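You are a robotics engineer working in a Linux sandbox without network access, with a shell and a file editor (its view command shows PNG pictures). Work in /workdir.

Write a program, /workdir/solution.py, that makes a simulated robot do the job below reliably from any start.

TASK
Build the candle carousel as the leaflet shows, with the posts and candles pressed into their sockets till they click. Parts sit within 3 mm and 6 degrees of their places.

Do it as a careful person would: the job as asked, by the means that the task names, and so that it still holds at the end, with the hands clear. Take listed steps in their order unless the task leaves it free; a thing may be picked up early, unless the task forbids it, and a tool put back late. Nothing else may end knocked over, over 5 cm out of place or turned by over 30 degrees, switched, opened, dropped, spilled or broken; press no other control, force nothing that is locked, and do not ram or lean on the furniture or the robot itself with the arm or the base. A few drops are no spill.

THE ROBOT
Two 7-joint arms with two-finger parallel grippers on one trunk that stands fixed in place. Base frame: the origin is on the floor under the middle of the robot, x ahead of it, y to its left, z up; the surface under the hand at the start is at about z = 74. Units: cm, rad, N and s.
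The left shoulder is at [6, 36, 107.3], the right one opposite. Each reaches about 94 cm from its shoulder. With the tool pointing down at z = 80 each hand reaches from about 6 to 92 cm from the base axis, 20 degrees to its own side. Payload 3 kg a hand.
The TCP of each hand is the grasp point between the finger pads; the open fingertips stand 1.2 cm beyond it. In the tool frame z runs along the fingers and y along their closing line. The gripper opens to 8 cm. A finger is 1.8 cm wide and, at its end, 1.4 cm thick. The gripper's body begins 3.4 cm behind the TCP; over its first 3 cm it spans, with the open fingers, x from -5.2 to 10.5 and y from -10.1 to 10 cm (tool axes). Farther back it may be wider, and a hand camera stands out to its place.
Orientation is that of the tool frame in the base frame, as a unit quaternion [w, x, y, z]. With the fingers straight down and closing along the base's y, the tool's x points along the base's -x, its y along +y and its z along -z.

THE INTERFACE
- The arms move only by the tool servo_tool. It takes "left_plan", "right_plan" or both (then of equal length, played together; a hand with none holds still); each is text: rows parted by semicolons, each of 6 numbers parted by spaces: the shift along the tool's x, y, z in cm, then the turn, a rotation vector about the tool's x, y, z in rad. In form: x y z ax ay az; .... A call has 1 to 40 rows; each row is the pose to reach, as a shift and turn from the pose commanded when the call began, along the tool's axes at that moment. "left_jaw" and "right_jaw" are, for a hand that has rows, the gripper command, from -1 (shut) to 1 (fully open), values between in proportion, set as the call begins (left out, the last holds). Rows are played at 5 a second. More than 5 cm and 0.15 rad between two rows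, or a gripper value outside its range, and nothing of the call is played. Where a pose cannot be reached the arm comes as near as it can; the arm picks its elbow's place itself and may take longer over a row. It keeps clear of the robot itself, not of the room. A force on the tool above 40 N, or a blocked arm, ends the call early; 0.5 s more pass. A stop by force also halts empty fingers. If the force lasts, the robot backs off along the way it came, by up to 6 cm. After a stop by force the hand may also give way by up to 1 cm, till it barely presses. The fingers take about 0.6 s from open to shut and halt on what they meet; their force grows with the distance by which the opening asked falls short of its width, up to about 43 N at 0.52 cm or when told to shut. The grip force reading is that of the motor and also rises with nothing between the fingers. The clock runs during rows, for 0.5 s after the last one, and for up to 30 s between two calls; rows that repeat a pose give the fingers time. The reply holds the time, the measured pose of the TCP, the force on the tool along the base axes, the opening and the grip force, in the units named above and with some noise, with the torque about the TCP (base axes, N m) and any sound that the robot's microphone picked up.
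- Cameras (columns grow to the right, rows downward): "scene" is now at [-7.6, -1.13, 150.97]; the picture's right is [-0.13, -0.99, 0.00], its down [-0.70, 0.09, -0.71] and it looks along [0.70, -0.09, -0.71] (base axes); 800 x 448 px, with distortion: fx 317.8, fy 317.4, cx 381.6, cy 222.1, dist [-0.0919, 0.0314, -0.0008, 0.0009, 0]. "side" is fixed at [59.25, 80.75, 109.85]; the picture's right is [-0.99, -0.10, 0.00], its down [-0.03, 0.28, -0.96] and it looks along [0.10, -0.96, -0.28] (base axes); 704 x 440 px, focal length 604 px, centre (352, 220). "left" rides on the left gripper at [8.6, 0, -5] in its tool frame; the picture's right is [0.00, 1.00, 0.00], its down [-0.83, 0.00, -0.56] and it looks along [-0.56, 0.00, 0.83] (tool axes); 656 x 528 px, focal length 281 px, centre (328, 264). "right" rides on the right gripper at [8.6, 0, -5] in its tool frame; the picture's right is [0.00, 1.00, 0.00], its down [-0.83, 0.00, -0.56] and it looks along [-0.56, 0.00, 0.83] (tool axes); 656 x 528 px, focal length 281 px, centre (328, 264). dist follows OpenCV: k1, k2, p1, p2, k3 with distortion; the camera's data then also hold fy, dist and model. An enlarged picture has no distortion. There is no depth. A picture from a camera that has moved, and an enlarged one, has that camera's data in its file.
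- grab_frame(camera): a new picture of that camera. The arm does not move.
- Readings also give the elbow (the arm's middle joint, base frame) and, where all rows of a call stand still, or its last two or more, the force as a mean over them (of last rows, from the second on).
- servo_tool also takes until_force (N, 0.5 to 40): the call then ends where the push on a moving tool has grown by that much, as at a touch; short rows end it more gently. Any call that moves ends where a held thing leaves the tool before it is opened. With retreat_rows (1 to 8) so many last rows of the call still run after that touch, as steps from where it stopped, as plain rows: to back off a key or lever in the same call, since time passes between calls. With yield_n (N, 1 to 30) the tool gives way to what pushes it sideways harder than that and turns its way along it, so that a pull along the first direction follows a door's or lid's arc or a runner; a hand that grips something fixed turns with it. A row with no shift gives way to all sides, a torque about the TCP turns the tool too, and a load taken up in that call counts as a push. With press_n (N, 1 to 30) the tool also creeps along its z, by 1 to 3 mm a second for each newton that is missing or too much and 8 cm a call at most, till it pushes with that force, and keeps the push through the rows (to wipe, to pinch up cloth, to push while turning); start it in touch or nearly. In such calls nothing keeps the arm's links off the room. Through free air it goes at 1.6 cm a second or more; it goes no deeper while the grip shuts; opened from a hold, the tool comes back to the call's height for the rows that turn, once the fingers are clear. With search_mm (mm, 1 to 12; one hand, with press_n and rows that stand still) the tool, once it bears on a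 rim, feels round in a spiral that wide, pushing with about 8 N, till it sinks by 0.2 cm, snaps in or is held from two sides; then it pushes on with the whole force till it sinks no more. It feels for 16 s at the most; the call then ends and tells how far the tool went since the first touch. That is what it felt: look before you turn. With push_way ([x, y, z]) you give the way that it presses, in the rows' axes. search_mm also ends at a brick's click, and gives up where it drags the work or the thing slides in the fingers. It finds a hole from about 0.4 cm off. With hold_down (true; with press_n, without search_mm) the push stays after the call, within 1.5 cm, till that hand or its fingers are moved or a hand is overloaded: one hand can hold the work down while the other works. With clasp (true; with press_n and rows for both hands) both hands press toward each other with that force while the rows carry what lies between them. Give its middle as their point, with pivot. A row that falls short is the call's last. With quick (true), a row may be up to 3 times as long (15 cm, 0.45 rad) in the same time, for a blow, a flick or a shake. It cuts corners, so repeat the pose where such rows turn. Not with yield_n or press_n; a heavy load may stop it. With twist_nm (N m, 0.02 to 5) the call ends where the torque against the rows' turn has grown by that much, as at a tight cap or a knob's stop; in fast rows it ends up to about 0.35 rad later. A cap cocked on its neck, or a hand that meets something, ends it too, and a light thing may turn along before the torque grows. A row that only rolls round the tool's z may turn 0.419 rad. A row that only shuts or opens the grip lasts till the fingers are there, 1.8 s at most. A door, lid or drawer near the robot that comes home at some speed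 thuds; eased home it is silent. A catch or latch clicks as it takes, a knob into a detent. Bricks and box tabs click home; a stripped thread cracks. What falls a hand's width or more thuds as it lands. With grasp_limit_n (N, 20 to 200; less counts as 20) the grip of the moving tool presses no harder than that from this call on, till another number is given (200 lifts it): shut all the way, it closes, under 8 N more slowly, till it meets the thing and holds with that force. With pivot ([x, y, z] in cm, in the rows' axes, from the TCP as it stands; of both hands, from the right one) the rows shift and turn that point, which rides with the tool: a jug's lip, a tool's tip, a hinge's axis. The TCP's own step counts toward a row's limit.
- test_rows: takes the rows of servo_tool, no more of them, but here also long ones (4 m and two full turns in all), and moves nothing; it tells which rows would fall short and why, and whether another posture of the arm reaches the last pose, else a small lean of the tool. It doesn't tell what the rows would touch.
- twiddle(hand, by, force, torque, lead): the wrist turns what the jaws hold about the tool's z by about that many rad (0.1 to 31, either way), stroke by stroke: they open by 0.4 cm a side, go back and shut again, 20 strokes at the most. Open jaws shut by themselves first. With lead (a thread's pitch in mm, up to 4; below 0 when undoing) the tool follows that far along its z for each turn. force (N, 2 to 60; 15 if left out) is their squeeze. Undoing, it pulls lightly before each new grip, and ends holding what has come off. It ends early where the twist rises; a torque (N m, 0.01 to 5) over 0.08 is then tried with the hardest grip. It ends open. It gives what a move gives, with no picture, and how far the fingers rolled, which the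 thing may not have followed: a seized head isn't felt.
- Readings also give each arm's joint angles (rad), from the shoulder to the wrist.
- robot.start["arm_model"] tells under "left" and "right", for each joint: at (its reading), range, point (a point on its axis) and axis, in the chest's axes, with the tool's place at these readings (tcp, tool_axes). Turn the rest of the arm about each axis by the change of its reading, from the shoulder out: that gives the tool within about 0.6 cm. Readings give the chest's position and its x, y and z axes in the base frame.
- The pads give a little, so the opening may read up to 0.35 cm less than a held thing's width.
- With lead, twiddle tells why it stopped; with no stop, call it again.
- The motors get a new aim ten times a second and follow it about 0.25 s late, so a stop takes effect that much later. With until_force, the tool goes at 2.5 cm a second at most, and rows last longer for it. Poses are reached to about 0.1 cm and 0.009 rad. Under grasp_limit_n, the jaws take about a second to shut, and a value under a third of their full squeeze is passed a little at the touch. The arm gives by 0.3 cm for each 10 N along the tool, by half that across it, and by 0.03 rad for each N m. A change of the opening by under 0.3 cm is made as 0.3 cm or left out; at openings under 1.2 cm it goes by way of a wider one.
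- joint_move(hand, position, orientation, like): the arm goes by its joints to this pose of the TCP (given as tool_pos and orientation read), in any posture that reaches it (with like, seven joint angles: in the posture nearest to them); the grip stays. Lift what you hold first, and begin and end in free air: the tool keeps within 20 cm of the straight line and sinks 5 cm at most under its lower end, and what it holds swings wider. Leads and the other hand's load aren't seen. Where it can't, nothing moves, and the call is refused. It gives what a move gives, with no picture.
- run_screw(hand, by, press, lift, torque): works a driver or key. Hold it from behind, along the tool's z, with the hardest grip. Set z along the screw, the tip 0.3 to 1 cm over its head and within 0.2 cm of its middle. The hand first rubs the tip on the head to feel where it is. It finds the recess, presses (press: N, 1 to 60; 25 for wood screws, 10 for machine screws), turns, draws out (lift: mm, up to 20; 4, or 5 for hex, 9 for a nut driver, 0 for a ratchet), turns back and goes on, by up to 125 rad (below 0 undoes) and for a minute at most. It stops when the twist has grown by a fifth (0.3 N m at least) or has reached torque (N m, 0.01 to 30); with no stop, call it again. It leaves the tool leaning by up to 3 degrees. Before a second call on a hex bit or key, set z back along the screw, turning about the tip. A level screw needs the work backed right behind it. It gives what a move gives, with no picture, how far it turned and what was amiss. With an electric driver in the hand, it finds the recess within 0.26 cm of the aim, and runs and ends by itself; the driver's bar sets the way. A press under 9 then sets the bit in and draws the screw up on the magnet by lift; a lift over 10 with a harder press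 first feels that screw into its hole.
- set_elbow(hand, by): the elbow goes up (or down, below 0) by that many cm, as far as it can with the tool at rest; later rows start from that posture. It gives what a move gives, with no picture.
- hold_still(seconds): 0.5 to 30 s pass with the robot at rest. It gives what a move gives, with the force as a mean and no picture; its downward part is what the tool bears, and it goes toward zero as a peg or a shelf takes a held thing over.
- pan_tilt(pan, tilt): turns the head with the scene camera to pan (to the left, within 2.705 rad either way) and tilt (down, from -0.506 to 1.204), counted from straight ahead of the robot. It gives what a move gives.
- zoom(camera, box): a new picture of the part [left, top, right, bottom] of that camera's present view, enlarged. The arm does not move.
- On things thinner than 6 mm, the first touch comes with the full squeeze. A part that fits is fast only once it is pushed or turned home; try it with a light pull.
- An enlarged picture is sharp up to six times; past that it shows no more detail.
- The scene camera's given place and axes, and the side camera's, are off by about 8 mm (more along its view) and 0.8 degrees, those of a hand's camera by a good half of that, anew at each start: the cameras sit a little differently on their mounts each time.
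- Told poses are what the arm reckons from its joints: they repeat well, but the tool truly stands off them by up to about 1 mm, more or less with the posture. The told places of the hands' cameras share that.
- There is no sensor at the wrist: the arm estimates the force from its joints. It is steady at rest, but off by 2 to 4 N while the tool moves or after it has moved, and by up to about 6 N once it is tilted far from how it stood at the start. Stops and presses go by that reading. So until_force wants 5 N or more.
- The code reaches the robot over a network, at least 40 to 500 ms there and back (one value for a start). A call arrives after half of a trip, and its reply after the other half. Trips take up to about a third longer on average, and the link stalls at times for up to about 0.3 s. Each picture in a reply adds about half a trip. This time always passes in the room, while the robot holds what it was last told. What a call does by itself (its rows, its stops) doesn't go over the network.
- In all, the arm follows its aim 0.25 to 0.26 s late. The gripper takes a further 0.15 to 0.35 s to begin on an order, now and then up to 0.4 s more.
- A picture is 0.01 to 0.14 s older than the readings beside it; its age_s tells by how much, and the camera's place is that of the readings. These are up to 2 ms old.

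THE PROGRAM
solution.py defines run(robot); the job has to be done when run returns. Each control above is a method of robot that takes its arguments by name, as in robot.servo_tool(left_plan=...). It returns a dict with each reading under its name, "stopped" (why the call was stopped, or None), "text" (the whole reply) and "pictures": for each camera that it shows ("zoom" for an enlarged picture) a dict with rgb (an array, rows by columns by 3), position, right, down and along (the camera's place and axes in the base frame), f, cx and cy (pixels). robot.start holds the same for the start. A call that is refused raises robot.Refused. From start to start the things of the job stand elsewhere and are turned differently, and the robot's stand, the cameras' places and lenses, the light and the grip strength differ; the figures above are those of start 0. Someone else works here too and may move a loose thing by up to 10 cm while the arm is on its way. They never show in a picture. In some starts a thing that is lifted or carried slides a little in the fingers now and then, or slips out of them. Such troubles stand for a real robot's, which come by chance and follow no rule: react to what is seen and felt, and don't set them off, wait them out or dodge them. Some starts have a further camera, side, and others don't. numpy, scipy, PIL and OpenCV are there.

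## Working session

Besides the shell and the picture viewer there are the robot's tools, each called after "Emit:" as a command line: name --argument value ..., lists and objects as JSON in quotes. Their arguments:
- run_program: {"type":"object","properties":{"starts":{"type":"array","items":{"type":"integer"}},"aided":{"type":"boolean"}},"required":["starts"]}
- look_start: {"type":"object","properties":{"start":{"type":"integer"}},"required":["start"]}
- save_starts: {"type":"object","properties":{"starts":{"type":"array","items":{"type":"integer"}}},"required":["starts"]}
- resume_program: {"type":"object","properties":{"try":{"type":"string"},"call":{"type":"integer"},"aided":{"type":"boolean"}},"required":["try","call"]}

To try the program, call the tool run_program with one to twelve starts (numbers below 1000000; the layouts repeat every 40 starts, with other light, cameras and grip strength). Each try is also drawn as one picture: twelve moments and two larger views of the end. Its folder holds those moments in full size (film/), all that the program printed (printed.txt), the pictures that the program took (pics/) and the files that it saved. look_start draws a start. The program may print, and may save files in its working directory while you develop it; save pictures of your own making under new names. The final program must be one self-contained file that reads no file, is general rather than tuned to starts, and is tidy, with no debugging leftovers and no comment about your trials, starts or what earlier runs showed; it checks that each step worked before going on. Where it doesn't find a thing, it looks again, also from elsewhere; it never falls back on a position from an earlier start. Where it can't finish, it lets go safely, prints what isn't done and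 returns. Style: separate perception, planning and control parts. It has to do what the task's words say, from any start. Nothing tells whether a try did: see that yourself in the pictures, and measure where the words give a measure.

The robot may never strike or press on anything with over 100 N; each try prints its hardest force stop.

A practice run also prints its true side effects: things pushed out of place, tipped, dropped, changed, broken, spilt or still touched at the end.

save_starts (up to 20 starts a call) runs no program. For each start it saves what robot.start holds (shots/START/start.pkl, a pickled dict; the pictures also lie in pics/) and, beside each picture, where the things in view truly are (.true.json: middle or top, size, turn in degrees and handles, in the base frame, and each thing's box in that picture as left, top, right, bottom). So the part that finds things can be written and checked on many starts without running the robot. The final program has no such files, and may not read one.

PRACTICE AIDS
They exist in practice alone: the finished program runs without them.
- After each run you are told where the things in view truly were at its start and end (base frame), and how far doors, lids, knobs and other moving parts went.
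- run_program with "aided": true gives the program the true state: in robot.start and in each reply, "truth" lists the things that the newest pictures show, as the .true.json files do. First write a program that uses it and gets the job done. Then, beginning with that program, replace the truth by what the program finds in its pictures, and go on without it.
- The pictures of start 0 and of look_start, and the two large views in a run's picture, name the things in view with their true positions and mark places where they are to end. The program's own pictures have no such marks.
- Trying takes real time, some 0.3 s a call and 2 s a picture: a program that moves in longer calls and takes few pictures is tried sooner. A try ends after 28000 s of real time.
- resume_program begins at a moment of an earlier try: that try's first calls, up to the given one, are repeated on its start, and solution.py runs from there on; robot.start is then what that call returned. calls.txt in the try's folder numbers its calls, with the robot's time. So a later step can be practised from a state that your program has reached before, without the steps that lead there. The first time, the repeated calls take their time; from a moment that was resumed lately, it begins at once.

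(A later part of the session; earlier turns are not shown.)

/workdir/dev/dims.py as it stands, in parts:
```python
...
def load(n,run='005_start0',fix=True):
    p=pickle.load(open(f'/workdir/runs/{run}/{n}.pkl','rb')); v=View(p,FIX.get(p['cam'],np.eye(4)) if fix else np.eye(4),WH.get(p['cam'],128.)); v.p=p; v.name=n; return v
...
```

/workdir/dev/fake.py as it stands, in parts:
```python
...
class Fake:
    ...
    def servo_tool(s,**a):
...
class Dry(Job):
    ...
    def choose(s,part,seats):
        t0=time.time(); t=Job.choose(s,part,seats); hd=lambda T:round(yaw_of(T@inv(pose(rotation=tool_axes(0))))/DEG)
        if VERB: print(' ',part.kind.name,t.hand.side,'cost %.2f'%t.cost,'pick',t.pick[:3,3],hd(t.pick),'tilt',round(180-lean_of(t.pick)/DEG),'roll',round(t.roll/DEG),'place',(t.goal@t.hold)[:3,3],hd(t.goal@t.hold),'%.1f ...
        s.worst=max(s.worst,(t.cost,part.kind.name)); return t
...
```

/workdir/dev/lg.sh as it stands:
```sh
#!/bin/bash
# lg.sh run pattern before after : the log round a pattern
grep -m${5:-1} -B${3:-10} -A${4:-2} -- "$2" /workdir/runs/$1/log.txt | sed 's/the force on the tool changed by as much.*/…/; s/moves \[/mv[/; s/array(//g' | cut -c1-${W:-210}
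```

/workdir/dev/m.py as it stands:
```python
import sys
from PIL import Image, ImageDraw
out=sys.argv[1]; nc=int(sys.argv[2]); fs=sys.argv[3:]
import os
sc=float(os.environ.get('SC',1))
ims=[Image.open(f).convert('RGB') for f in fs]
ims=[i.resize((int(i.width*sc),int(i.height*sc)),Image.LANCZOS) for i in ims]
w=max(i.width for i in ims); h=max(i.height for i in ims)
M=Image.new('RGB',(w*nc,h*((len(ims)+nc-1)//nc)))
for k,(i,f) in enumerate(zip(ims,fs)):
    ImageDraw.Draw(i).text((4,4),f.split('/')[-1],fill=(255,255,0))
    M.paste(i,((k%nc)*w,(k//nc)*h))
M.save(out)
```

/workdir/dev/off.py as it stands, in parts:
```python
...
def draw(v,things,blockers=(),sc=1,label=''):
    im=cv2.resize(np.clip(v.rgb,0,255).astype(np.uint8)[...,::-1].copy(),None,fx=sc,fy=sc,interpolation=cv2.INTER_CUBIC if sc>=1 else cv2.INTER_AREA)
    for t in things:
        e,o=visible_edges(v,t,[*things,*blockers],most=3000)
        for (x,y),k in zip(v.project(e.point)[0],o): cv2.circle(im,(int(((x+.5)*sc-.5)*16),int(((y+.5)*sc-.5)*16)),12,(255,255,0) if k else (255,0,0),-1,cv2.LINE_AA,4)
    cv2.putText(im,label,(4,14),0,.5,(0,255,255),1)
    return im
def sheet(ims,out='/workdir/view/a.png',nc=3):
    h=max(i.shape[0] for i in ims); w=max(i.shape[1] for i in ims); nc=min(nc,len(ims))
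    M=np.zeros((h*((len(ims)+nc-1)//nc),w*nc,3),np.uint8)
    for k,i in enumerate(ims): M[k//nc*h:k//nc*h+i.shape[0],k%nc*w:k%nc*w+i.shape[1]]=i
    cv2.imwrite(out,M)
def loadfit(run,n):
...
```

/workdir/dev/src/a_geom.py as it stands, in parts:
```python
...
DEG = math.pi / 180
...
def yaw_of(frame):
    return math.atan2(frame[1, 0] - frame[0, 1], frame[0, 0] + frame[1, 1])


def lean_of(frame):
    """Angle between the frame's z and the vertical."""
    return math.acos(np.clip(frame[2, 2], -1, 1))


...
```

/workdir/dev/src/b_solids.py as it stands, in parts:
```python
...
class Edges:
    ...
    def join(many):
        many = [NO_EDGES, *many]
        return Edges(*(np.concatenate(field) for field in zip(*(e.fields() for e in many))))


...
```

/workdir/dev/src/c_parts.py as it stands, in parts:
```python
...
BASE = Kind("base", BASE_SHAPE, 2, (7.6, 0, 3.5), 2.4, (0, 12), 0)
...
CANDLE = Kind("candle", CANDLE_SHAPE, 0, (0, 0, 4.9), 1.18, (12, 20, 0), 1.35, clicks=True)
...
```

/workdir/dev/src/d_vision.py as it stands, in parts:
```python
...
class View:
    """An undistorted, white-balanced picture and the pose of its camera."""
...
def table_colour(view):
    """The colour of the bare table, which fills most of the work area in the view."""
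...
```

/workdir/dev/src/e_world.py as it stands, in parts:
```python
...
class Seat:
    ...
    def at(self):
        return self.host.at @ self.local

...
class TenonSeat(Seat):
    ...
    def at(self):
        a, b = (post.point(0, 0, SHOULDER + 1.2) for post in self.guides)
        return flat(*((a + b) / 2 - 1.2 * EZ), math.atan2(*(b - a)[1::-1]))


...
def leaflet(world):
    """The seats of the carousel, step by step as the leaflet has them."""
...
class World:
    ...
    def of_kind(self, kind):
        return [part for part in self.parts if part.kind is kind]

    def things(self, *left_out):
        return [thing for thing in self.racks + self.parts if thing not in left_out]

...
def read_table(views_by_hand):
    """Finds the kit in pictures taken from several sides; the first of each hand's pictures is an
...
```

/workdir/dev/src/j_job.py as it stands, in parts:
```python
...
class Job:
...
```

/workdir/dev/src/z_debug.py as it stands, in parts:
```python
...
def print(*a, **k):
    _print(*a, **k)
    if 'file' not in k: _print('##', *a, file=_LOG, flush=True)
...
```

Emit:
run_program --starts '[0,1]' --aided true

```text
start 0: the program ran to its end; ended at 1030 s after 490 calls; force stops 1, the hardest at 41 N; side effects: cc rotor is still touched; picture: runs/011_start0/film.png
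truly, at the start (base frame, cm): carousel base middle [76.7, -5.1, 75.8], turned -97.0 degrees; carousel turntable middle [64.8, 21.4, 75.5], turned -77.0 degrees; wooden fir tree middle [76.9, 24.6, 77.1], turned 103.0 degrees; wooden fir tree middle [78.5, 19.4, 77.1], turned 95.0 degrees; carousel crossbar middle [58.4, -1.9, 74.6], turned -90.0 degrees; fan spindle middle [89.1, 12.4, 84.3], turned -90.0 degrees; fan vane middle [64.0, -38.1, 77.7], turned -90.0 degrees; fan vane middle [68.4, -28.8, 77.7], turned 90.0 degrees; fan vane middle [72.8, -38.1, 77.7], turned -90.0 degrees; fan vane middle [77.2, -28.8, 77.7], turned 90.0 degrees; fan vane middle [81.6, -38.1, 77.7], turned -90.0 degrees; fan vane middle [86.0, -28.8, 77.7], turned 90.0 degrees; carousel post middle [89.0, 24.7, 82.4], turned 90.0 degrees; carousel post middle [89.0, 19.3, 82.4], turned 90.0 degrees; small taper candle middle [70.2, 32.0, 78.3], turned 90.0 degrees; small taper candle middle [75.7, 32.0, 78.3], turned 90.0 degrees
truly, at the end (base frame, cm): carousel base middle [66.0, -1.3, 75.8], turned -43.0 degrees; carousel turntable middle [66.0, -1.3, 78.0], turned -43.0 degrees; wooden fir tree middle [63.4, -4.0, 80.3], turned -75.0 degrees; wooden fir tree middle [68.5, 1.4, 80.3], turned 12.0 degrees; carousel crossbar middle [66.0, -1.2, 90.1], turned -43.0 degrees; fan spindle middle [66.6, -1.6, 100.3], turned -104.0 degrees; fan vane middle [64.0, -38.1, 77.7], turned -90.0 degrees; fan vane middle [68.4, -28.8, 77.7], turned 90.0 degrees; fan vane middle [72.8, -38.1, 77.7], turned -90.0 degrees; fan vane middle [77.2, -28.8, 77.7], turned 90.0 degrees; fan vane middle [81.6, -38.1, 77.7], turned -90.0 degrees; fan vane middle [86.0, -28.8, 77.7], turned 90.0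 degrees; carousel post middle [71.5, -6.5, 83.6], turned 77.0 degrees; carousel post middle [60.5, 4.0, 83.6], turned 77.0 degrees; small taper candle middle [67.4, 7.5, 79.6], turned 2.0 degrees; small taper candle middle [57.3, -3.1, 79.5], turned 91.0 degrees
turntable seated [0.9  0.87] [0.03 0.02 0.   0.01]
tree seated [0.83 0.88] [0.   0.05 0.   0.  ]
tree seated [0.84 0.83] [ 0.03  0.05  0.   -0.  ]
post seated [0.88 0.86] [0.06 0.04 0.   0.  ]
post seated [0.93 0.89] [ 0.03  0.01  0.   -0.  ]
candle seated [0.72 0.83] [0.02 0.85 0.   0.  ]
candle seated [0.95 0.76] [ 0.04  0.05  0.01 -0.  ]
candle seated [0.96 0.84] [ 0.01  0.03  0.   -0.  ]
candle seated [0.97 0.85] [ 0.    0.04  0.   -0.  ]
crossbar seated [0.97 0.96 0.95] [ 0.1  -0.04  0.01 -0.  ]
the left arm fell short of its goal
the spindle or its place is not seen
the spindle or its place is not seen
the spindle or its place is not seen
the spindle or its place is not seen
the spindle or its place is not seen
the spindle or its place is not seen
the spindle or its place is not seen
the spindle or its place is not seen
the spindle or its place is not seen
the spindle or its place is not seen
the spindle or its place is not seen
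the spindle or its place is not seen
the spindle or its place is not seen
calls 490 real 595 cpu 85

start 1: the program ran to its end; ended at 367 s after 229 calls; force stops 0; side effects: none; picture: runs/011_start1/film.png
truly, at the start (base frame, cm): carousel base middle [76.5, -7.5, 75.8], turned -83.0 degrees; carousel turntable middle [65.7, 16.7, 75.5], turned -54.0 degrees; wooden fir tree middle [80.3, 24.6, 77.1], turned 118.0 degrees; wooden fir tree middle [77.3, 14.0, 77.1], turned 58.0 degrees; carousel crossbar middle [60.0, -10.7, 74.6], turned -98.0 degrees; fan spindle middle [89.1, 12.4, 84.3], turned -90.0 degrees; fan vane middle [64.0, -38.1, 77.7], turned -90.0 degrees; fan vane middle [68.4, -28.9, 77.7], turned 90.0 degrees; fan vane middle [72.8, -38.1, 77.7], turned -90.0 degrees; fan vane middle [77.2, -28.9, 77.7], turned 90.0 degrees; fan vane middle [81.6, -38.1, 77.7], turned -90.0 degrees; fan vane middle [86.0, -28.9, 77.7], turned 90.0 degrees; carousel post middle [89.0, 24.7, 82.4], turned 90.0 degrees; carousel post middle [89.0, 19.3, 82.4], turned 90.0 degrees; small taper candle middle [70.2, 32.0, 78.3], turned 90.0 degrees; small taper candle middle [75.7, 32.0, 78.3], turned 90.0 degrees
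truly, at the end (base frame, cm): carousel base middle [64.9, -2.1, 75.8], turned -33.0 degrees; carousel turntable middle [64.8, -2.2, 78.0], turned -33.0 degrees; wooden fir tree middle [66.8, 0.9, 80.3], turned 44.0 degrees; wooden fir tree middle [62.8, -5.3, 80.3], turned -7.0 degrees; carousel crossbar middle [72.1, -55.9, 74.6], turned 180.0 degrees; fan spindle middle [89.1, 12.4, 84.3], turned -90.0 degrees; fan vane middle [64.0, -38.1, 77.7], turned -90.0 degrees; fan vane middle [68.4, -28.9, 77.7], turned 90.0 degrees; fan vane middle [72.8, -38.1, 77.7], turned -90.0 degrees; fan vane middle [77.2, -28.9, 77.7], turned 90.0 degrees; fan vane middle [81.6, -38.1, 77.7], turned -90.0 degrees; fan vane middle [86.0, -28.9, 77.7], turned 90.0 degrees; carousel post middle [58.5, 2.0, 83.6], turned 88.0 degrees; carousel post middle [71.3, -6.2, 83.6], turned 87.0 degrees; small taper candle middle [70.2, 32.0, 78.3], turned 90.0 degrees; small taper candle middle [75.7, 32.0, 78.3], turned 90.0 degrees
turntable seated [0.87 0.88] [0.04 0.03 0.   0.  ]
tree seated [0.78 0.9 ] [0.03 0.14 0.01 0.  ]
tree seated [0.85 0.89] [0.04 0.05 0.   0.  ]
post seated [0.93 0.9 ] [0.01 0.01 0.   0.  ]
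post seated [0.93 0.87] [0.01 0.   0.   0.  ]
neither hand can take the candle to its place
neither hand can take the candle to its place
neither hand can take the candle to its place
neither hand can take the candle to its place
neither hand can take the candle to its place
neither hand can take the candle to its place
neither hand can take the candle to its place
neither hand can take the candle to its place
neither hand can take the candle to its place
neither hand can take the candle to its place
neither hand can take the candle to its place
neither hand can take the candle to its place
neither hand can take the candle to its place
neither hand can take the candle to its place
calls 229 real 242 cpu 67
```

```bash
cd /workdir; W=190 dev/lg.sh 011_start0 '## candle seated' 22 0 | sed 's/ q=.*//'; echo; W=230 dev/lg.sh 011_start0 '## the left arm fell' 16 26 | grep -v 'TRUE base\|TRUE tree\|fit_loose'
```

```text
194 t=414.9 servo left settle<line_up<deliver n=1  p=[66.96, 7.9, 82.9] F=[1.7, 0.4, 0.5] gap=1.12
195 t=416.0 servo left settle<line_up<deliver n=1  p=[67.08, 7.8, 83.05] F=[1.0, 0.4, -0.3] gap=1.12
196 t=417.1 servo left settle<line_up<deliver n=1  p=[67.02, 7.9, 82.94] F=[0.6, 0.8, -0.1] gap=1.12
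197 t=None zoom left line_up<deliver
198 t=None zoom right line_up<deliver
   FIT line_up [('candle', 0.96, [66.96, 7.69, 81.96], 93.2, 0.5), ('base', 0.85, [65.67, -1.07, 75.89], 137.1, 0.1)] mv[[-0.05, -0.02,  0.  , -0.15, -0.14,  0.11]), [-0.01, -0.01,  0.  , -0
      TRUE candle [66.9, 7.6, 81.5] 3.0 1 [78.0, 85.0]
      TRUE base [65.6, -1.2, 75.8] -43.0 0 [74.0, 77.6]
199 t=419.6 servo left settle<line_up<deliver n=1  p=[67.02, 7.86, 82.93] F=[1.0, 1.1, 0.0] gap=1.12
200 t=420.7 servo left settle<line_up<deliver n=1  p=[66.99, 7.85, 83.06] F=[1.0, 0.7, 0.7] gap=1.12
201 t=421.8 servo left settle<line_up<deliver n=1  p=[67.13, 7.86, 82.9] F=[0.9, 1.0, 0.5] gap=1.12
202 t=424.5 servo left feel<insert<deliver n=18 {'until_force': 7} p=[67.15, 7.88, 82.19] F=[1.3, 0.7, 1.2] gap=1.12
      TEXT ["stopped in row 9 (left hand): …
203 t=427.7 servo left feel<insert<deliver n=19 {'until_force': 28} p=[67.09, 7.87, 81.99] F=[0.6, -0.8, 0.1] gap=1.12
      TEXT ["stopped in row 12 (left hand): …
204 t=429.7 servo left set_gap<release<withdraw n=4 {'left_jaw': -0.33} p=[67.0, 7.87, 82.05] F=[1.1, -0.9, 0.4] gap=2.7
205 t=431.0 servo left withdraw<deliver n=2  p=[67.03, 7.92, 88.04] F=[1.7, 0.0, -0.7] gap=2.7
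206 t=None zoom left check_seated<deliver
207 t=None zoom right check_seated<deliver
   FIT check_seated [('candle', 0.72, [67.06, 7.64, 80.81], 93.0, 0.3), ('base', 0.83, [65.73, -1.11, 75.89], 137.0, 0.1)] mv[[ 0.03,  0.03, -0.2 ,  0.02, -0.26,  0.  ]), [ 0.06, -0.04, -0. 
      TRUE candle [67.0, 7.6, 79.6] 2.0 0 [76.1, 83.1]
      TRUE base [65.7, -1.2, 75.8] -43.0 0 [74.0, 77.6]
## candle seated [0.72 0.83] [0.02 0.85 0.   0.  ]

339 t=702.0 servo left settle<line_up<deliver n=1  p=[66.03, -1.07, 109.22] F=[2.1, -0.3, 8.3] gap=1.3 q=[ 0.3  0.3  0.3  1.9  0.1  0.5 -0.3]
340 t=None zoom left line_up<deliver
341 t=None zoom right line_up<deliver
   FIT line_up [('spindle', 0.58, [65.79, -0.86, 101.73], 76.8, 0.3), ('crossbar', 0.97, [65.98, -1.11, 90.15], 136.6, 0.5)] mv[[-0.07, -0.02, -0.4 , -0.15,  0.49,  0.21]), [ 0.02,  0.02, -0.  , -0.  , -0.  , -0.  ]), [ 0.  , -0. 
      TRUE spindle [66.2, -1.3, 100.2] -103.0 1 [90.6, 109.9]
      TRUE crossbar [66.0, -1.2, 90.1] -43.0 0 [89.5, 90.7]
342 t=704.4 servo left settle<line_up<deliver n=1  p=[66.1, -1.14, 109.25] F=[1.3, 0.0, 14.6] gap=1.3 q=[ 0.3  0.3  0.3  1.9  0.1  0.5 -0.3]
343 t=705.5 servo left settle<line_up<deliver n=1  p=[66.1, -1.15, 109.23] F=[1.8, 0.1, 21.5] gap=1.3 q=[ 0.3  0.3  0.3  1.9  0.1  0.5 -0.3]
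344 t=706.6 servo left settle<line_up<deliver n=1  p=[66.1, -1.18, 109.21] F=[2.7, -0.7, 28.2] gap=1.3 q=[ 0.3  0.3  0.3  1.9  0.1  0.5 -0.3]
345 t=None zoom left line_up<deliver
346 t=None zoom right line_up<deliver
   FIT line_up [('spindle', 0.64, [65.85, -0.94, 102.09], 76.6, 0.7), ('crossbar', 0.97, [65.96, -1.14, 90.15], 136.6, 0.5)] mv[[-0.13,  0.03, -0.36,  0.14,  0.66, -0.15]), [-0.02, -0.03,  0.  ,  0.  , -0.  ,  0.  ]), [-0.  ,  0. 
      TRUE spindle [66.2, -1.4, 100.2] -103.0 1 [90.6, 109.8]
      TRUE crossbar [66.0, -1.2, 90.1] -43.0 0 [89.5, 90.7]
347 t=709.4 servo left settle<line_up<deliver n=1  p=[66.18, -1.21, 109.22] F=[2.3, -0.2, 2.5] gap=1.3 q=[ 0.3  0.3  0.3  1.9  0.1  0.5 -0.3]
      TEXT ['stops so far: 1, the hardest at 41 N', 'stopped in row 1 (left hand): the force on the tool passed its limit at 41 N (the readings are from after the stop); the commanded pose is now the measured one'] STOP stopped in
## the left arm fell short of its goal
348 t=713.5 servo left rest<back_off<take_stock n=16  p=[59.99, 46.0, 108.96] F=[4.0, -1.7, -1.0] gap=1.3 q=[-0.1 -0.2 -0.1  2.4  0.2  0.4 -0.4]
      TEXT ['stops so far: 1, the hardest at 41 N'] STOP None
349 t=714.9 servo left rest<back_off<take_stock n=2  p=[59.94, 45.94, 103.96] F=[3.0, -0.4, 0.0] gap=1.3 q=[-0.1 -0.1 -0.1  2.5  0.3  0.2 -0.4]
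      TEXT ['stops so far: 1, the hardest at 41 N'] STOP None
350 t=717.8 servo right travel<take_stock n=10 {'right_jaw': 1.0} p=[63.04, -17.95, 106.01] F=[-1.6, -0.8, -0.2] gap=7.96 q=[-0.2  0.2  0.5  1.9 -0.1  1.1  0.2]
      TEXT ['stops so far: 1, the hardest at 41 N'] STOP None
351 t=None grab_ right take_stock
352 t=723.1 servo right watch<attend<deliver n=16 {'right_jaw': 1.0} p=[66.04, -19.33, 101.96] F=[-2.1, 1.2, -0.4] gap=7.96 q=[-0.5  0.3  0.7  1.9  0.2  0.9 -1.5]
      TEXT ['stops so far: 1, the hardest at 41 N'] STOP None
353 t=None zoom right check_guides<deliver
   FIT check_guides [('base', 0.83, [66.02, -1.21, 75.85], 136.5, 0.1)] mv[[ 0.01,  0.05, -0.01, -0.  , -0.  , -0.01])]
354 t=725.4 servo left travel<deliver n=3  p=[60.02, 46.04, 110.34] F=[3.7, -0.9, 0.0] gap=1.3 q=[-0.1 -0.2 -0.1  2.4  0.2  0.4 -0.3]
      TEXT ['stops so far: 1, the hardest at 41 N'] STOP None
355 t=729.5 servo left travel<deliver n=16  p=[66.11, -1.44, 110.31] F=[3.6, 0.3, -0.7] gap=1.3 q=[ 0.3  0.2  0.3  1.9  0.1  0.5 -0.3]
      TEXT ['stops so far: 1, the hardest at 41 N'] STOP None
356 t=731.4 servo left feel<deliver n=4 {'until_force': 8} p=[66.07, -1.43, 109.19] F=[3.9, -0.4, 1.6] gap=1.3 q=[ 0.3  0.3  0.3  1.9  0.1  0.5 -0.3]
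      TEXT ['stops so far: 1, the hardest at 41 N', "stopped in row 4 (left hand): …
357 t=None zoom left line_up<deliver
358 t=None zoom right line_up<deliver
```

View /workdir/runs/011_start0/film.png

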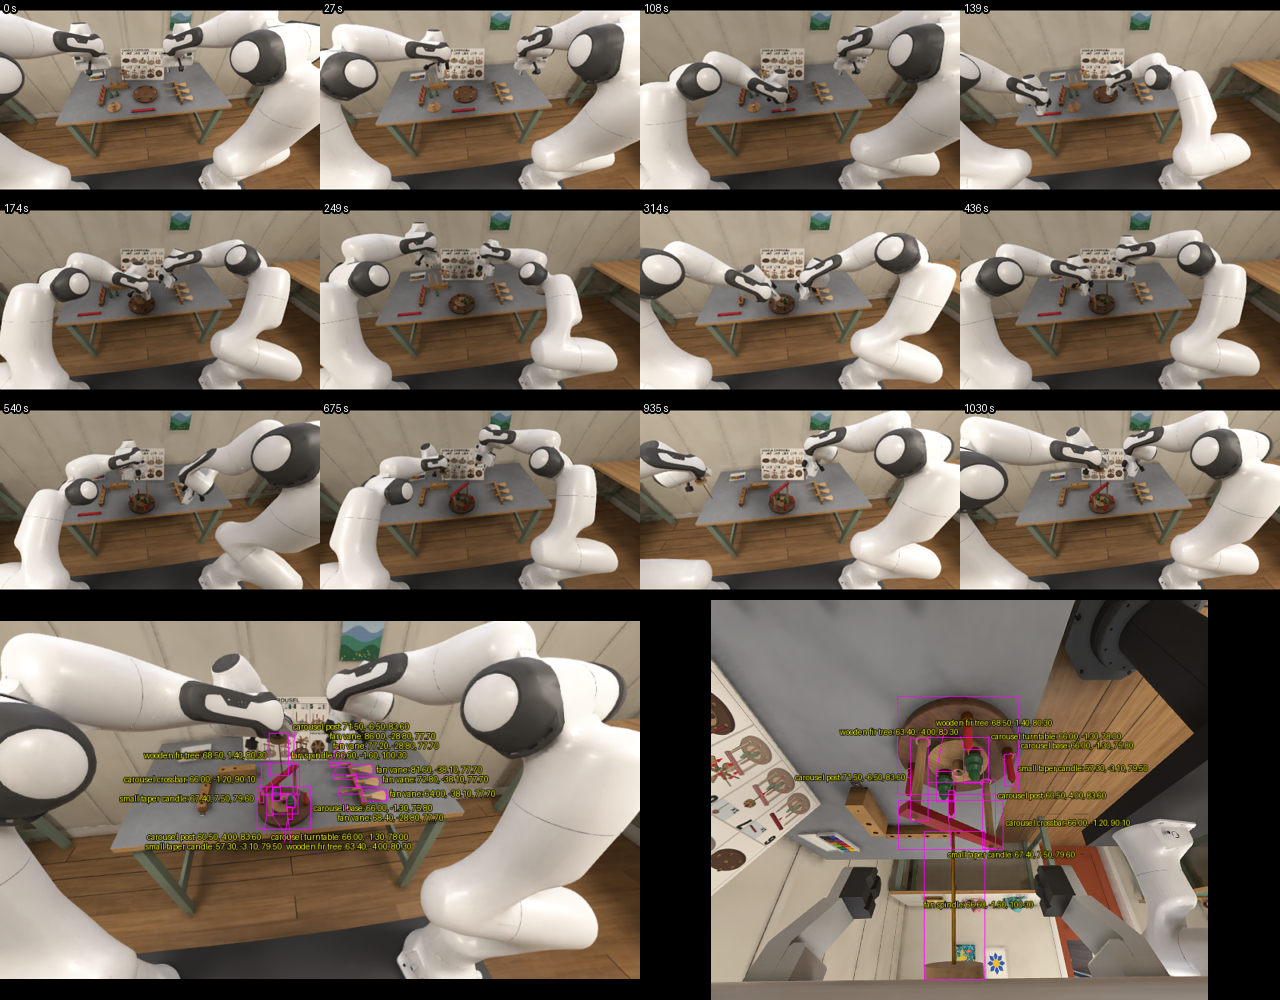

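```bash
cd /workdir; ls runs/011_start0/fit_3[0-4]*.jpg; W=250 dev/lg.sh 011_start0 '## crossbar seated' 0 42 | sed 's/ q=.*//' | grep -v 'TRUE base\|None zoom' | tail -26;  python3 dev/m.py view/a.png 1 $(ls runs/011_start0/fit_33[0-9].jpg | tail -2)
```

```text
runs/011_start0/fit_300.jpg
runs/011_start0/fit_305.jpg
runs/011_start0/fit_310.jpg
runs/011_start0/fit_317.jpg
runs/011_start0/fit_321.jpg
runs/011_start0/fit_326.jpg
runs/011_start0/fit_331.jpg
runs/011_start0/fit_336.jpg
runs/011_start0/fit_341.jpg
runs/011_start0/fit_346.jpg
322 t=671.9 servo left take_hold<pick<fetch n=1  p=[89.16, 12.34, 98.47] F=[1.4, -0.8, -0.4] gap=2.84
323 t=675.1 servo left feel<take_hold<pick n=11 {'until_force': 8} p=[89.2, 12.39, 93.32] F=[2.3, 0.3, 1.0] gap=2.84
324 t=677.2 servo left set_gap<grasp<take_hold n=4 {'left_jaw': -1.0} p=[89.2, 12.38, 93.34] F=[1.9, -0.2, 1.1] gap=1.3
325 t=680.4 servo left feel<pick<fetch n=11 {'until_force': 15} p=[89.27, 12.33, 98.74] F=[2.8, -0.9, -0.8] gap=1.3
   FIT check_guides [('base', 0.81, [66.01, -1.19, 75.86], 136.5, 0.1)] mv[[-0.01,  0.09, -0.02, -0.  , -0.  ,  0.02])]
327 t=687.2 servo right rest<travel<deliver n=23  p=[60.03, -46.0, 104.0] F=[-1.1, 1.2, 0.1] gap=7.96
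328 t=690.7 servo left travel<deliver n=11  p=[65.89, -0.9, 112.36] F=[2.8, 0.1, -1.4] gap=1.3
329 t=692.4 servo left feel<deliver n=4 {'until_force': 8} p=[65.95, -0.9, 110.28] F=[2.1, -0.1, -1.0] gap=1.3
   FIT line_up [('spindle', 0.65, [65.82, -0.83, 101.99], 76.8, 0.6), ('crossbar', 0.97, [65.95, -1.14, 90.15], 136.6, 0.4)] mv[[-0.24,  0.05, -0.68,  0.15,  1.03, -0.21]), [-0.01, -0.09,  0.01,  0.  , -0.  , -0.  ]), [-0.01,  0.01,  0.03, -0.02,  0.
      TRUE spindle [66.0, -1.1, 101.3] -103.0 1 [91.7, 110.9]
      TRUE crossbar [66.0, -1.2, 90.1] -43.0 0 [89.5, 90.7]
332 t=694.9 servo left settle<line_up<deliver n=1  p=[65.84, -1.02, 109.48] F=[1.7, 0.8, -0.9] gap=1.3
333 t=695.9 servo left settle<line_up<deliver n=1  p=[65.92, -1.02, 109.59] F=[1.3, 0.0, -0.3] gap=1.3
334 t=697.0 servo left settle<line_up<deliver n=1  p=[65.92, -1.12, 109.48] F=[2.9, -0.4, -0.1] gap=1.3
   FIT line_up [('spindle', 0.63, [65.81, -0.99, 101.61], 76.3, 0.3), ('crossbar', 0.97, [65.96, -1.13, 90.16], 136.6, 0.4)] mv[[-0.13, -0.02, -0.4 , -0.03,  0.49,  0.03]), [ 0.01,  0.  ,  0.  , -0.  , -0.  , -0.  ]), [-0.  , -0.  ,  0.01, -0.01,  0.
      TRUE spindle [66.1, -1.4, 100.5] -104.0 1 [90.8, 110.1]
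      TRUE crossbar [66.0, -1.2, 90.1] -43.0 0 [89.5, 90.7]
337 t=699.6 servo left settle<line_up<deliver n=1  p=[65.94, -0.99, 109.24] F=[2.2, -0.8, 3.6] gap=1.3
338 t=700.8 servo left settle<line_up<deliver n=1  p=[65.95, -1.15, 109.22] F=[1.9, 1.4, 7.6] gap=1.3
339 t=702.0 servo left settle<line_up<deliver n=1  p=[66.03, -1.07, 109.22] F=[2.1, -0.3, 8.3] gap=1.3
   FIT line_up [('spindle', 0.58, [65.79, -0.86, 101.73], 76.8, 0.3), ('crossbar', 0.97, [65.98, -1.11, 90.15], 136.6, 0.5)] mv[[-0.07, -0.02, -0.4 , -0.15,  0.49,  0.21]), [ 0.02,  0.02, -0.  , -0.  , -0.  , -0.  ]), [ 0.  , -0.  , -0.  , -0.01,  0.
      TRUE spindle [66.2, -1.3, 100.2] -103.0 1 [90.6, 109.9]
      TRUE crossbar [66.0, -1.2, 90.1] -43.0 0 [89.5, 90.7]
342 t=704.4 servo left settle<line_up<deliver n=1  p=[66.1, -1.14, 109.25] F=[1.3, 0.0, 14.6] gap=1.3
343 t=705.5 servo left settle<line_up<deliver n=1  p=[66.1, -1.15, 109.23] F=[1.8, 0.1, 21.5] gap=1.3
344 t=706.6 servo left settle<line_up<deliver n=1  p=[66.1, -1.18, 109.21] F=[2.7, -0.7, 28.2] gap=1.3
```

View /workdir/view/a.png

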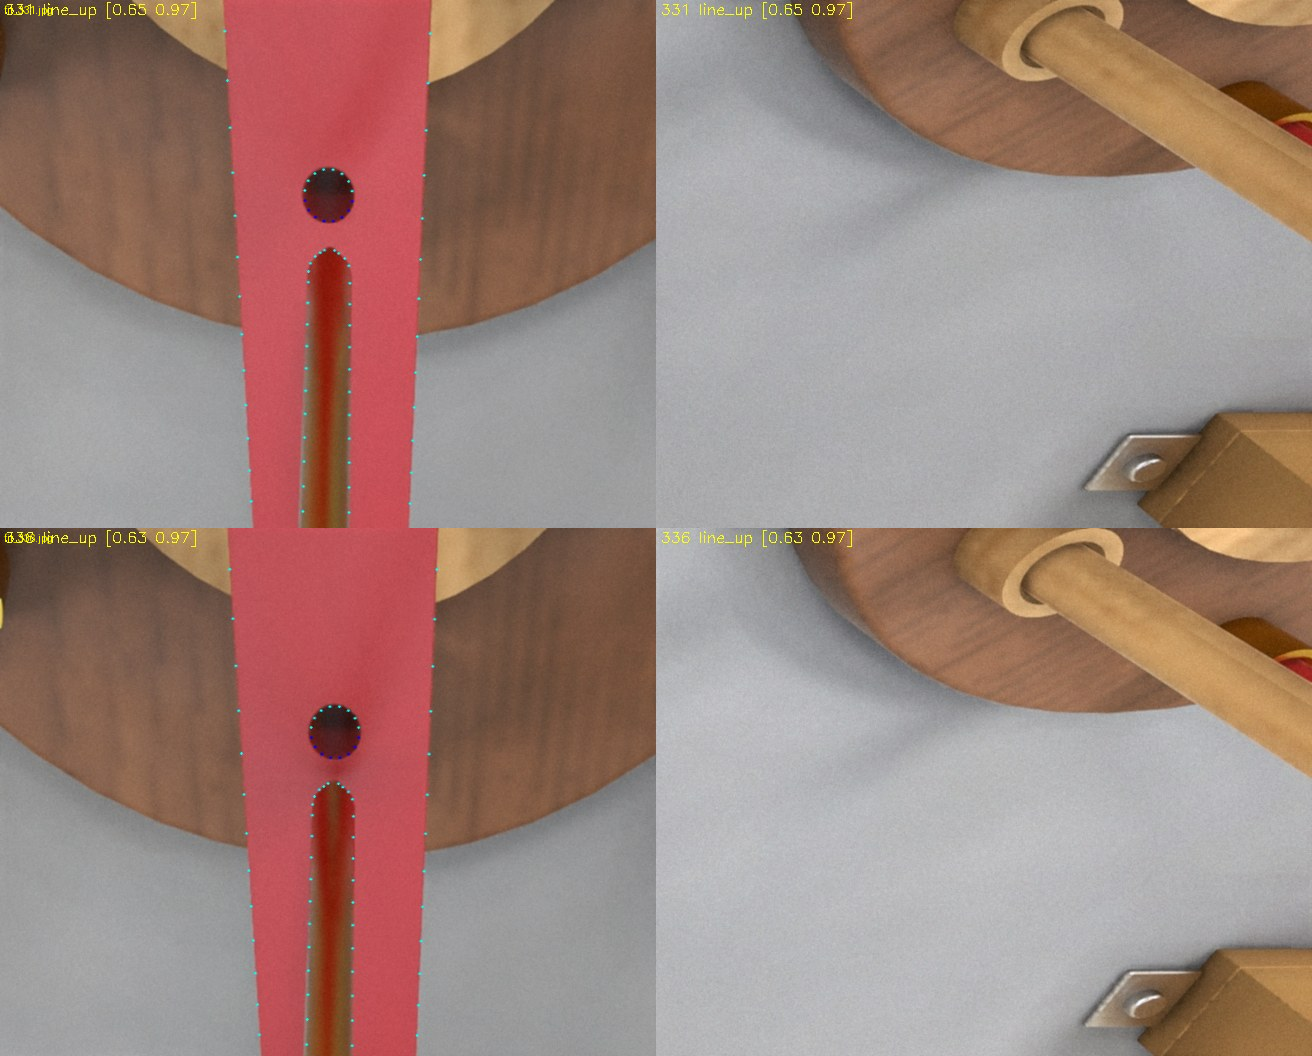

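```bash
cd /workdir; cat > dev/t2.py <<'E'
import sys; sys.argv=['x']
src=open('/workdir/dev/fake.py').read().split("if __name__")[0]; exec(src); VERB=False
r=Fake(1); j=Dry(r); j.n=1; j.worst=(0,'')
n=int(sorted(glob.glob('/workdir/runs/011_start1/fit_*.pkl'))[-1][-7:-4])
w,V,T,d=loadfit('011_start1',n); j.world=w
for t in w.things(): print(getattr(t,'kind',BASE).name if hasattr(t,'kind') else 'rack',t.at[:3,3],round(yaw_of(t.at)/DEG),round(lean_of(t.at)/DEG,1))
st=leaflet(w); print(Job.choose(j,w.of_kind(CANDLE)[0],st[3]).cost)
E
python3 dev/t2.py 2>&1 | tail -26
cat > solution.py <<'E'
import numpy as np, math
from scipy.spatial.transform import Rotation as R
np.set_printoptions(suppress=True,precision=2,linewidth=200)
def run(robot):
    r=robot.start; p=np.array(r['left_tool_pos']); w,x,y,z=r['left_orientation']; M=R.from_quat([x,y,z,w]).as_matrix()
    cmd=[p.copy()]
    def go(d,n=1,hold=0,**k):
        d=np.array(d,float); rows=[M.T@d*(i+1)/n for i in range(n)]+[M.T@d]*hold
        r=robot.servo_tool(left_plan='; '.join('%.4f %.4f %.4f 0 0 0'%tuple(v) for v in rows),**k); cmd[0]=cmd[0]+d
        return np.array(r['left_tool_pos'])-cmd[0]
    def still(s): return np.array(robot.hold_still(seconds=s)['left_tool_pos'])-cmd[0]
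    print('far',go(np.array([66,3,92])-p,10),[still(.5) for i in range(4)],still(3))
    for d in [(0,0,-2),(.1,0,0),(0,.1,0),(-.2,0,0),(0,-.2,0),(.05,.05,0),(0,0,-.5),(0,0,2)]:
        print(d,go(d,3 if abs(d[2])>1 else 1),still(.5),still(.5),still(1),still(2))
    for d in [(.1,0,0),(0,.1,0),(-.2,0,0),(0,-.2,0),(.1,.1,0)]:
        print('hold',d,go(d,1,5),go((0,0,0),1,5))
    for k in range(3):
        print('up',go((0,0,2),3),'down',[go((0,0,-.3),2,until_force=7) for i in range(6)])
    for k in range(3):
        print('up',go((0,0,2),3),'down',go((0,0,-2),4,until_force=7),go((0,0,-.7),5,until_force=7))
E
```

```text
rack [89.17 18.46 74.04] 90 0.0
rack [ 75.18 -33.67  74.01] 0 0.0
base [65.03 -2.26 74.05] 147 0.3
turntable [65.   -2.26 76.54] 147 0.1
crossbar [ 72.45 -56.41  73.82] 0 0.2
tree [63.   -5.35 77.37] -63 0.4
tree [66.97  0.82 77.3 ] -78 0.2
candle [88.96 28.71 74.81] -90 0.0
candle [88.99 23.21 74.81] -90 0.0
candle [89.02 17.71 74.81] -90 0.0
candle [89.05 12.21 74.81] -90 0.0
post [58.61  1.84 76.01] 87 0.1
post [71.44 -6.34 76.06] 87 0.2
spindle [89.18 12.36 74.79] 90 0.0
vane [ 64.18 -33.67  77.59] -90 3.5
vane [ 68.58 -33.67  77.59] 90 3.5
vane [ 72.98 -33.67  77.59] -90 3.5
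vane [ 77.38 -33.67  77.59] 90 3.5
vane [ 81.78 -33.67  77.59] -90 3.5
vane [ 86.18 -33.68  77.59] 90 3.5
Traceback (most recent call last):
  File "/workdir/dev/t2.py", line 7, in <module>
    st=leaflet(w); print(Job.choose(j,w.of_kind(CANDLE)[0],st[3]).cost)
                         ~~~~~~~~~~^^^^^^^^^^^^^^^^^^^^^^^^^^^^^^
  File "j_job.py", line 212, in choose
Trouble: neither hand can take the candle to its place
```

Emit:
run_program --starts '[0]' --aided true

```text
start 0: the program ran to its end; ended at 149 s after 86 calls; force stops 0; side effects: none; picture: runs/012_start0/film.png
truly, at the start (base frame, cm): carousel base middle [76.7, -5.1, 75.8], turned -97.0 degrees; carousel turntable middle [64.8, 21.4, 75.5], turned -77.0 degrees; wooden fir tree middle [76.9, 24.6, 77.1], turned 103.0 degrees; wooden fir tree middle [78.5, 19.4, 77.1], turned 95.0 degrees; carousel crossbar middle [58.4, -1.9, 74.6], turned -90.0 degrees; fan spindle middle [89.1, 12.4, 84.3], turned -90.0 degrees; fan vane middle [64.0, -38.1, 77.7], turned -90.0 degrees; fan vane middle [68.4, -28.8, 77.7], turned 90.0 degrees; fan vane middle [72.8, -38.1, 77.7], turned -90.0 degrees; fan vane middle [77.2, -28.8, 77.7], turned 90.0 degrees; fan vane middle [81.6, -38.1, 77.7], turned -90.0 degrees; fan vane middle [86.0, -28.8, 77.7], turned 90.0 degrees; carousel post middle [89.0, 24.7, 82.4], turned 90.0 degrees; carousel post middle [89.0, 19.3, 82.4], turned 90.0 degrees; small taper candle middle [70.2, 32.0, 78.3], turned 90.0 degrees; small taper candle middle [75.7, 32.0, 78.3], turned 90.0 degrees
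truly, at the end (base frame, cm): carousel base middle [76.7, -5.1, 75.8], turned -97.0 degrees; carousel turntable middle [64.8, 21.4, 75.5], turned -77.0 degrees; wooden fir tree middle [76.9, 24.6, 77.1], turned 103.0 degrees; wooden fir tree middle [78.5, 19.4, 77.1], turned 95.0 degrees; carousel crossbar middle [58.4, -1.9, 74.6], turned -90.0 degrees; fan spindle middle [89.1, 12.4, 84.3], turned -90.0 degrees; fan vane middle [64.0, -38.1, 77.7], turned -90.0 degrees; fan vane middle [68.4, -28.8, 77.7], turned 90.0 degrees; fan vane middle [72.8, -38.1, 77.7], turned -90.0 degrees; fan vane middle [77.2, -28.8, 77.7], turned 90.0 degrees; fan vane middle [81.6, -38.1, 77.7], turned -90.0 degrees; fan vane middle [86.0, -28.8, 77.7], turned 90.0 degrees; carousel post middle [89.0, 24.7, 82.4], turned 90.0 degrees; carousel post middle [89.0, 19.3, 82.4], turned 90.0 degrees; small taper candle middle [70.2, 32.0, 78.3], turned 90.0 degrees; small taper candle middle [75.7, 32.0, 78.3], turned 90.0 degrees
far [ 0.04 -0.06  0.05] [array([ 0.01, -0.05,  0.02]), array([ 0.01, -0.05,  0.01]), array([ 0.01, -0.05,  0.01]), array([ 0.01, -0.05,  0.01])] [ 0.01 -0.05  0.01]
(0, 0, -2) [-0.06 -0.08  0.05] [-0.04 -0.07  0.06] [-0.05 -0.07  0.06] [-0.04 -0.07  0.06] [-0.05 -0.07  0.06]
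(0.1, 0, 0) [-0.03 -0.06 -0.05] [-0.03 -0.05 -0.06] [-0.03 -0.05 -0.06] [-0.03 -0.06 -0.06] [-0.03 -0.05 -0.06]
(0, 0.1, 0) [ 0.   -0.07 -0.06] [ 0.   -0.08 -0.05] [ 0.   -0.08 -0.05] [ 0.   -0.08 -0.05] [ 0.   -0.08 -0.05]
(-0.2, 0, 0) [ 0.   -0.05 -0.04] [ 0.02 -0.05  0.01] [-0.03 -0.05  0.03] [-0.03 -0.05  0.03] [-0.03 -0.05  0.03]
(0, -0.2, 0) [-0.03 -0.06  0.01] [-0.03 -0.05  0.01] [-0.03 -0.04  0.01] [-0.03 -0.04  0.01] [-0.03 -0.04  0.01]
(0.05, 0.05, 0) [-0.08 -0.1   0.01] [-0.08 -0.1   0.01] [-0.08 -0.1   0.01] [-0.08 -0.09  0.01] [-0.08 -0.09  0.01]
(0, 0, -0.5) [ 0.01 -0.02  0.04] [ 0.   -0.01  0.04] [ 0.   -0.01  0.04] [ 0.   -0.01  0.04] [ 0.   -0.01  0.04]
(0, 0, 2) [-0.02  0.01  0.02] [-0.03  0.   -0.01] [-0.03  0.   -0.01] [-0.03  0.   -0.01] [-0.03  0.   -0.01]
hold (0.1, 0, 0) [-0.06 -0.02 -0.01] [-0.06 -0.02 -0.01]
hold (0, 0.1, 0) [-0.01 -0.03 -0.01] [-0.01 -0.03 -0.01]
hold (-0.2, 0, 0) [-0.03 -0.08 -0.02] [-0.02 -0.07 -0.02]
hold (0, -0.2, 0) [-0.03 -0.01  0.01] [-0.03 -0.02  0.01]
hold (0.1, 0.1, 0) [-0.03 -0.03  0.01] [-0.03 -0.03  0.  ]
up [-0.05 -0.04  0.03] down [array([-0.03, -0.06,  0.01]), array([-0.03, -0.06, -0.01]), array([-0.03, -0.05, -0.  ]), array([-0.04, -0.06, -0.  ]), array([-0.02, -0.05, -0.01]), array([-0.03, -0.06, -0.  ])]
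up [-0.05 -0.06 -0.03] down [array([-0.03, -0.05,  0.04]), array([-0.02, -0.07, -0.05]), array([-0.03, -0.05,  0.01]), array([-0.02, -0.07, -0.  ]), array([-0.05, -0.06, -0.04]), array([-0.01, -0.07,  0.04])]
up [-0.04 -0.05 -0.  ] down [array([-0.01, -0.08, -0.04]), array([-0.04, -0.09,  0.01]), array([-0.03, -0.08, -0.03]), array([-0.04, -0.08, -0.04]), array([-0.03, -0.07,  0.03]), array([-0.03, -0.07, -0.01])]
up [-0.03 -0.07 -0.07] down [-0.01 -0.11  0.05] [ 0.04 -0.05  0.01]
up [-0.01 -0.04 -0.01] down [ 0.01 -0.08 -0.06] [-0.01 -0.07 -0.01]
up [ 0.01 -0.09  0.03] down [ 0.   -0.07  0.04] [ 0.03 -0.09  0.05]
```

```bash
cd /workdir; ls runs/011_start1/pics | head -8; cat runs/011_start1/pics/$(ls runs/011_start1/pics | grep json | head -1); cat dev/t1.py | head -30
```

```text
000_left.json
000_left.png
000_right.json
000_right.png
000_scene.json
000_scene.png
000_side.json
000_side.png
{"position": [28.66, 64.2, 106.71], "right": [0.0029, 1.0, 0.001], "down": [0.8263, -0.003, 0.5632], "along": [0.5632, -0.0009, -0.8263], "f": 280.6, "cx": 328.0, "cy": 264.0, "age_s": 0.079}exec(open('/workdir/dev/off.py').read())
def fmt(ms): return ' '.join('%.2f(%.1f %.1f %.0f)'%(sc,*at[:2,3],yaw_of(at)/DEG) for sc,at in ms)
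for s in map(int,sys.argv[1:]):
    d=pickle.load(open(f'/workdir/runs/006_start{s}/survey.pkl','rb'))
    W={p['side']:table_colour(View(p)) for p in (d[0],d[6])}; print('start',s)
    V=[View(p,white=W[p['side']]) for p in d]
    things=[]; t0=time.time()
    for k,n in((BASE,1),(TURNTABLE,1),(CROSSBAR,1),(TREE,2)):
        C=[at for v in (V[0],V[6]) for at in scan(v,k.shape,flat(0,0,TABLE),2*math.pi/k.folds if k.folds else 0,WORK_AREA,n+1)]
        M=apart([confirm(V,lambda at:[Thing(k.shape,at)],at,.6) for at in C],n+1,3)
        print('  ',k.name,fmt(M)); things+=[Thing(k.shape,at) for _,at in M[:n]]
    t1=time.time()
    mounts=[Freedom([.4]*3+[.01]*3,*[(v,v.at) for v in vs]) for vs in(V[:6],V[6:])]
    F=mounts+[Freedom([1,1,.02,0,0,.1],(t,t.at)) for t in things]+[Freedom([.04]*3+[.001]*3,(v,v.at)) for v in V]
    fit_edges(V,things,F,reach=1.5); S,cov=fit_edges(V,things,F,reach=.5)
    print('   mounts',[np.r_[m.value[:3],m.value[3:]/DEG] for m in mounts],'sd',np.sqrt(np.diag(cov))[:6]*[1,1,1,57,57,57])
    print('   things',fmt([(np.mean([x.support() for x in S if x.thing is t]),t.at) for t in things]))
    t2=time.time()
    for r in RACKS:
        C=[at@flat(0,0,0,a) for v in (V[0],V[6]) for at in scan(v,r.shape,flat(0,0,TABLE),math.pi,WORK_AREA,3) for a in(0,math.pi)]
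        M=apart([confirm(V,r.filled,at,.4) for at in C],3,3); print('  ',r.name,fmt(M))
    print('   time %.1f %.1f %.1f'%(t1-t0,t2-t1,time.time()-t2))
print(pickle.load(open('/workdir/dev/fix0.pkl','rb')))
```

```bash
cd /workdir; cat >> dev/off.py <<'E'
def loadsurvey(run):
    out=[]
    for side in('left','right'):
        fs=[f for f in sorted(glob.glob(f'/workdir/runs/{run}/pics/*_{side}.png')) if '/000_' not in f][:7]
        P=[dict(json.load(open(f[:-3]+'json')),rgb=cv2.imread(f)[...,::-1]) for f in fs]
        w=table_colour(View(P[0])); out.append([View(p,white=w) for p in P[1:]])
    return out
E
cat > dev/t1.py <<'E'
exec(open('/workdir/dev/off.py').read())
def fmt(ms): return ' '.join('%.2f(%.1f %.1f %.0f)'%(sc,*at[:2,3],yaw_of(at)/DEG) for sc,at in ms)
_ap=apart
def apart(m,c,d):
    if sys._getframe(1).f_code.co_name=='read_table': print('   ',fmt(_ap(m,c+3,d)))
    return _ap(m,c,d)
for run in sys.argv[1:]:
    VV=loadsurvey(run); t=time.time(); w,f,m=read_table(VV); print(run,m,'%.0fs'%(time.time()-t))
    sheet([draw(v,w.things()) for v in (VV[0][0],VV[1][0],VV[0][3])])
E
python3 dev/t1.py 011_start1
```

```text
    0.59(77.0 -7.8 97) 0.24(73.6 -9.4 128) 0.22(80.6 -6.0 128)
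    0.24(66.0 17.0 122) 0.10(92.2 23.8 149) 0.08(90.6 32.8 170)
    0.54(60.0 -11.0 83)
    0.31(77.2 13.6 3) 0.28(80.6 24.6 -3)
    0.26(89.0 20.2 -94) 0.24(73.2 -34.8 100) 0.12(82.8 -34.2 146)
    0.43(89.0 18.4 91) 0.06(80.4 -33.8 -5) 0.06(77.0 31.6 177) 0.05(89.4 13.2 91)
    0.54(75.2 -34.0 0) 0.08(91.2 19.8 -71) 0.07(92.2 16.8 -99) -0.00(81.2 -35.2 -177)
011_start1 [] 27s
```

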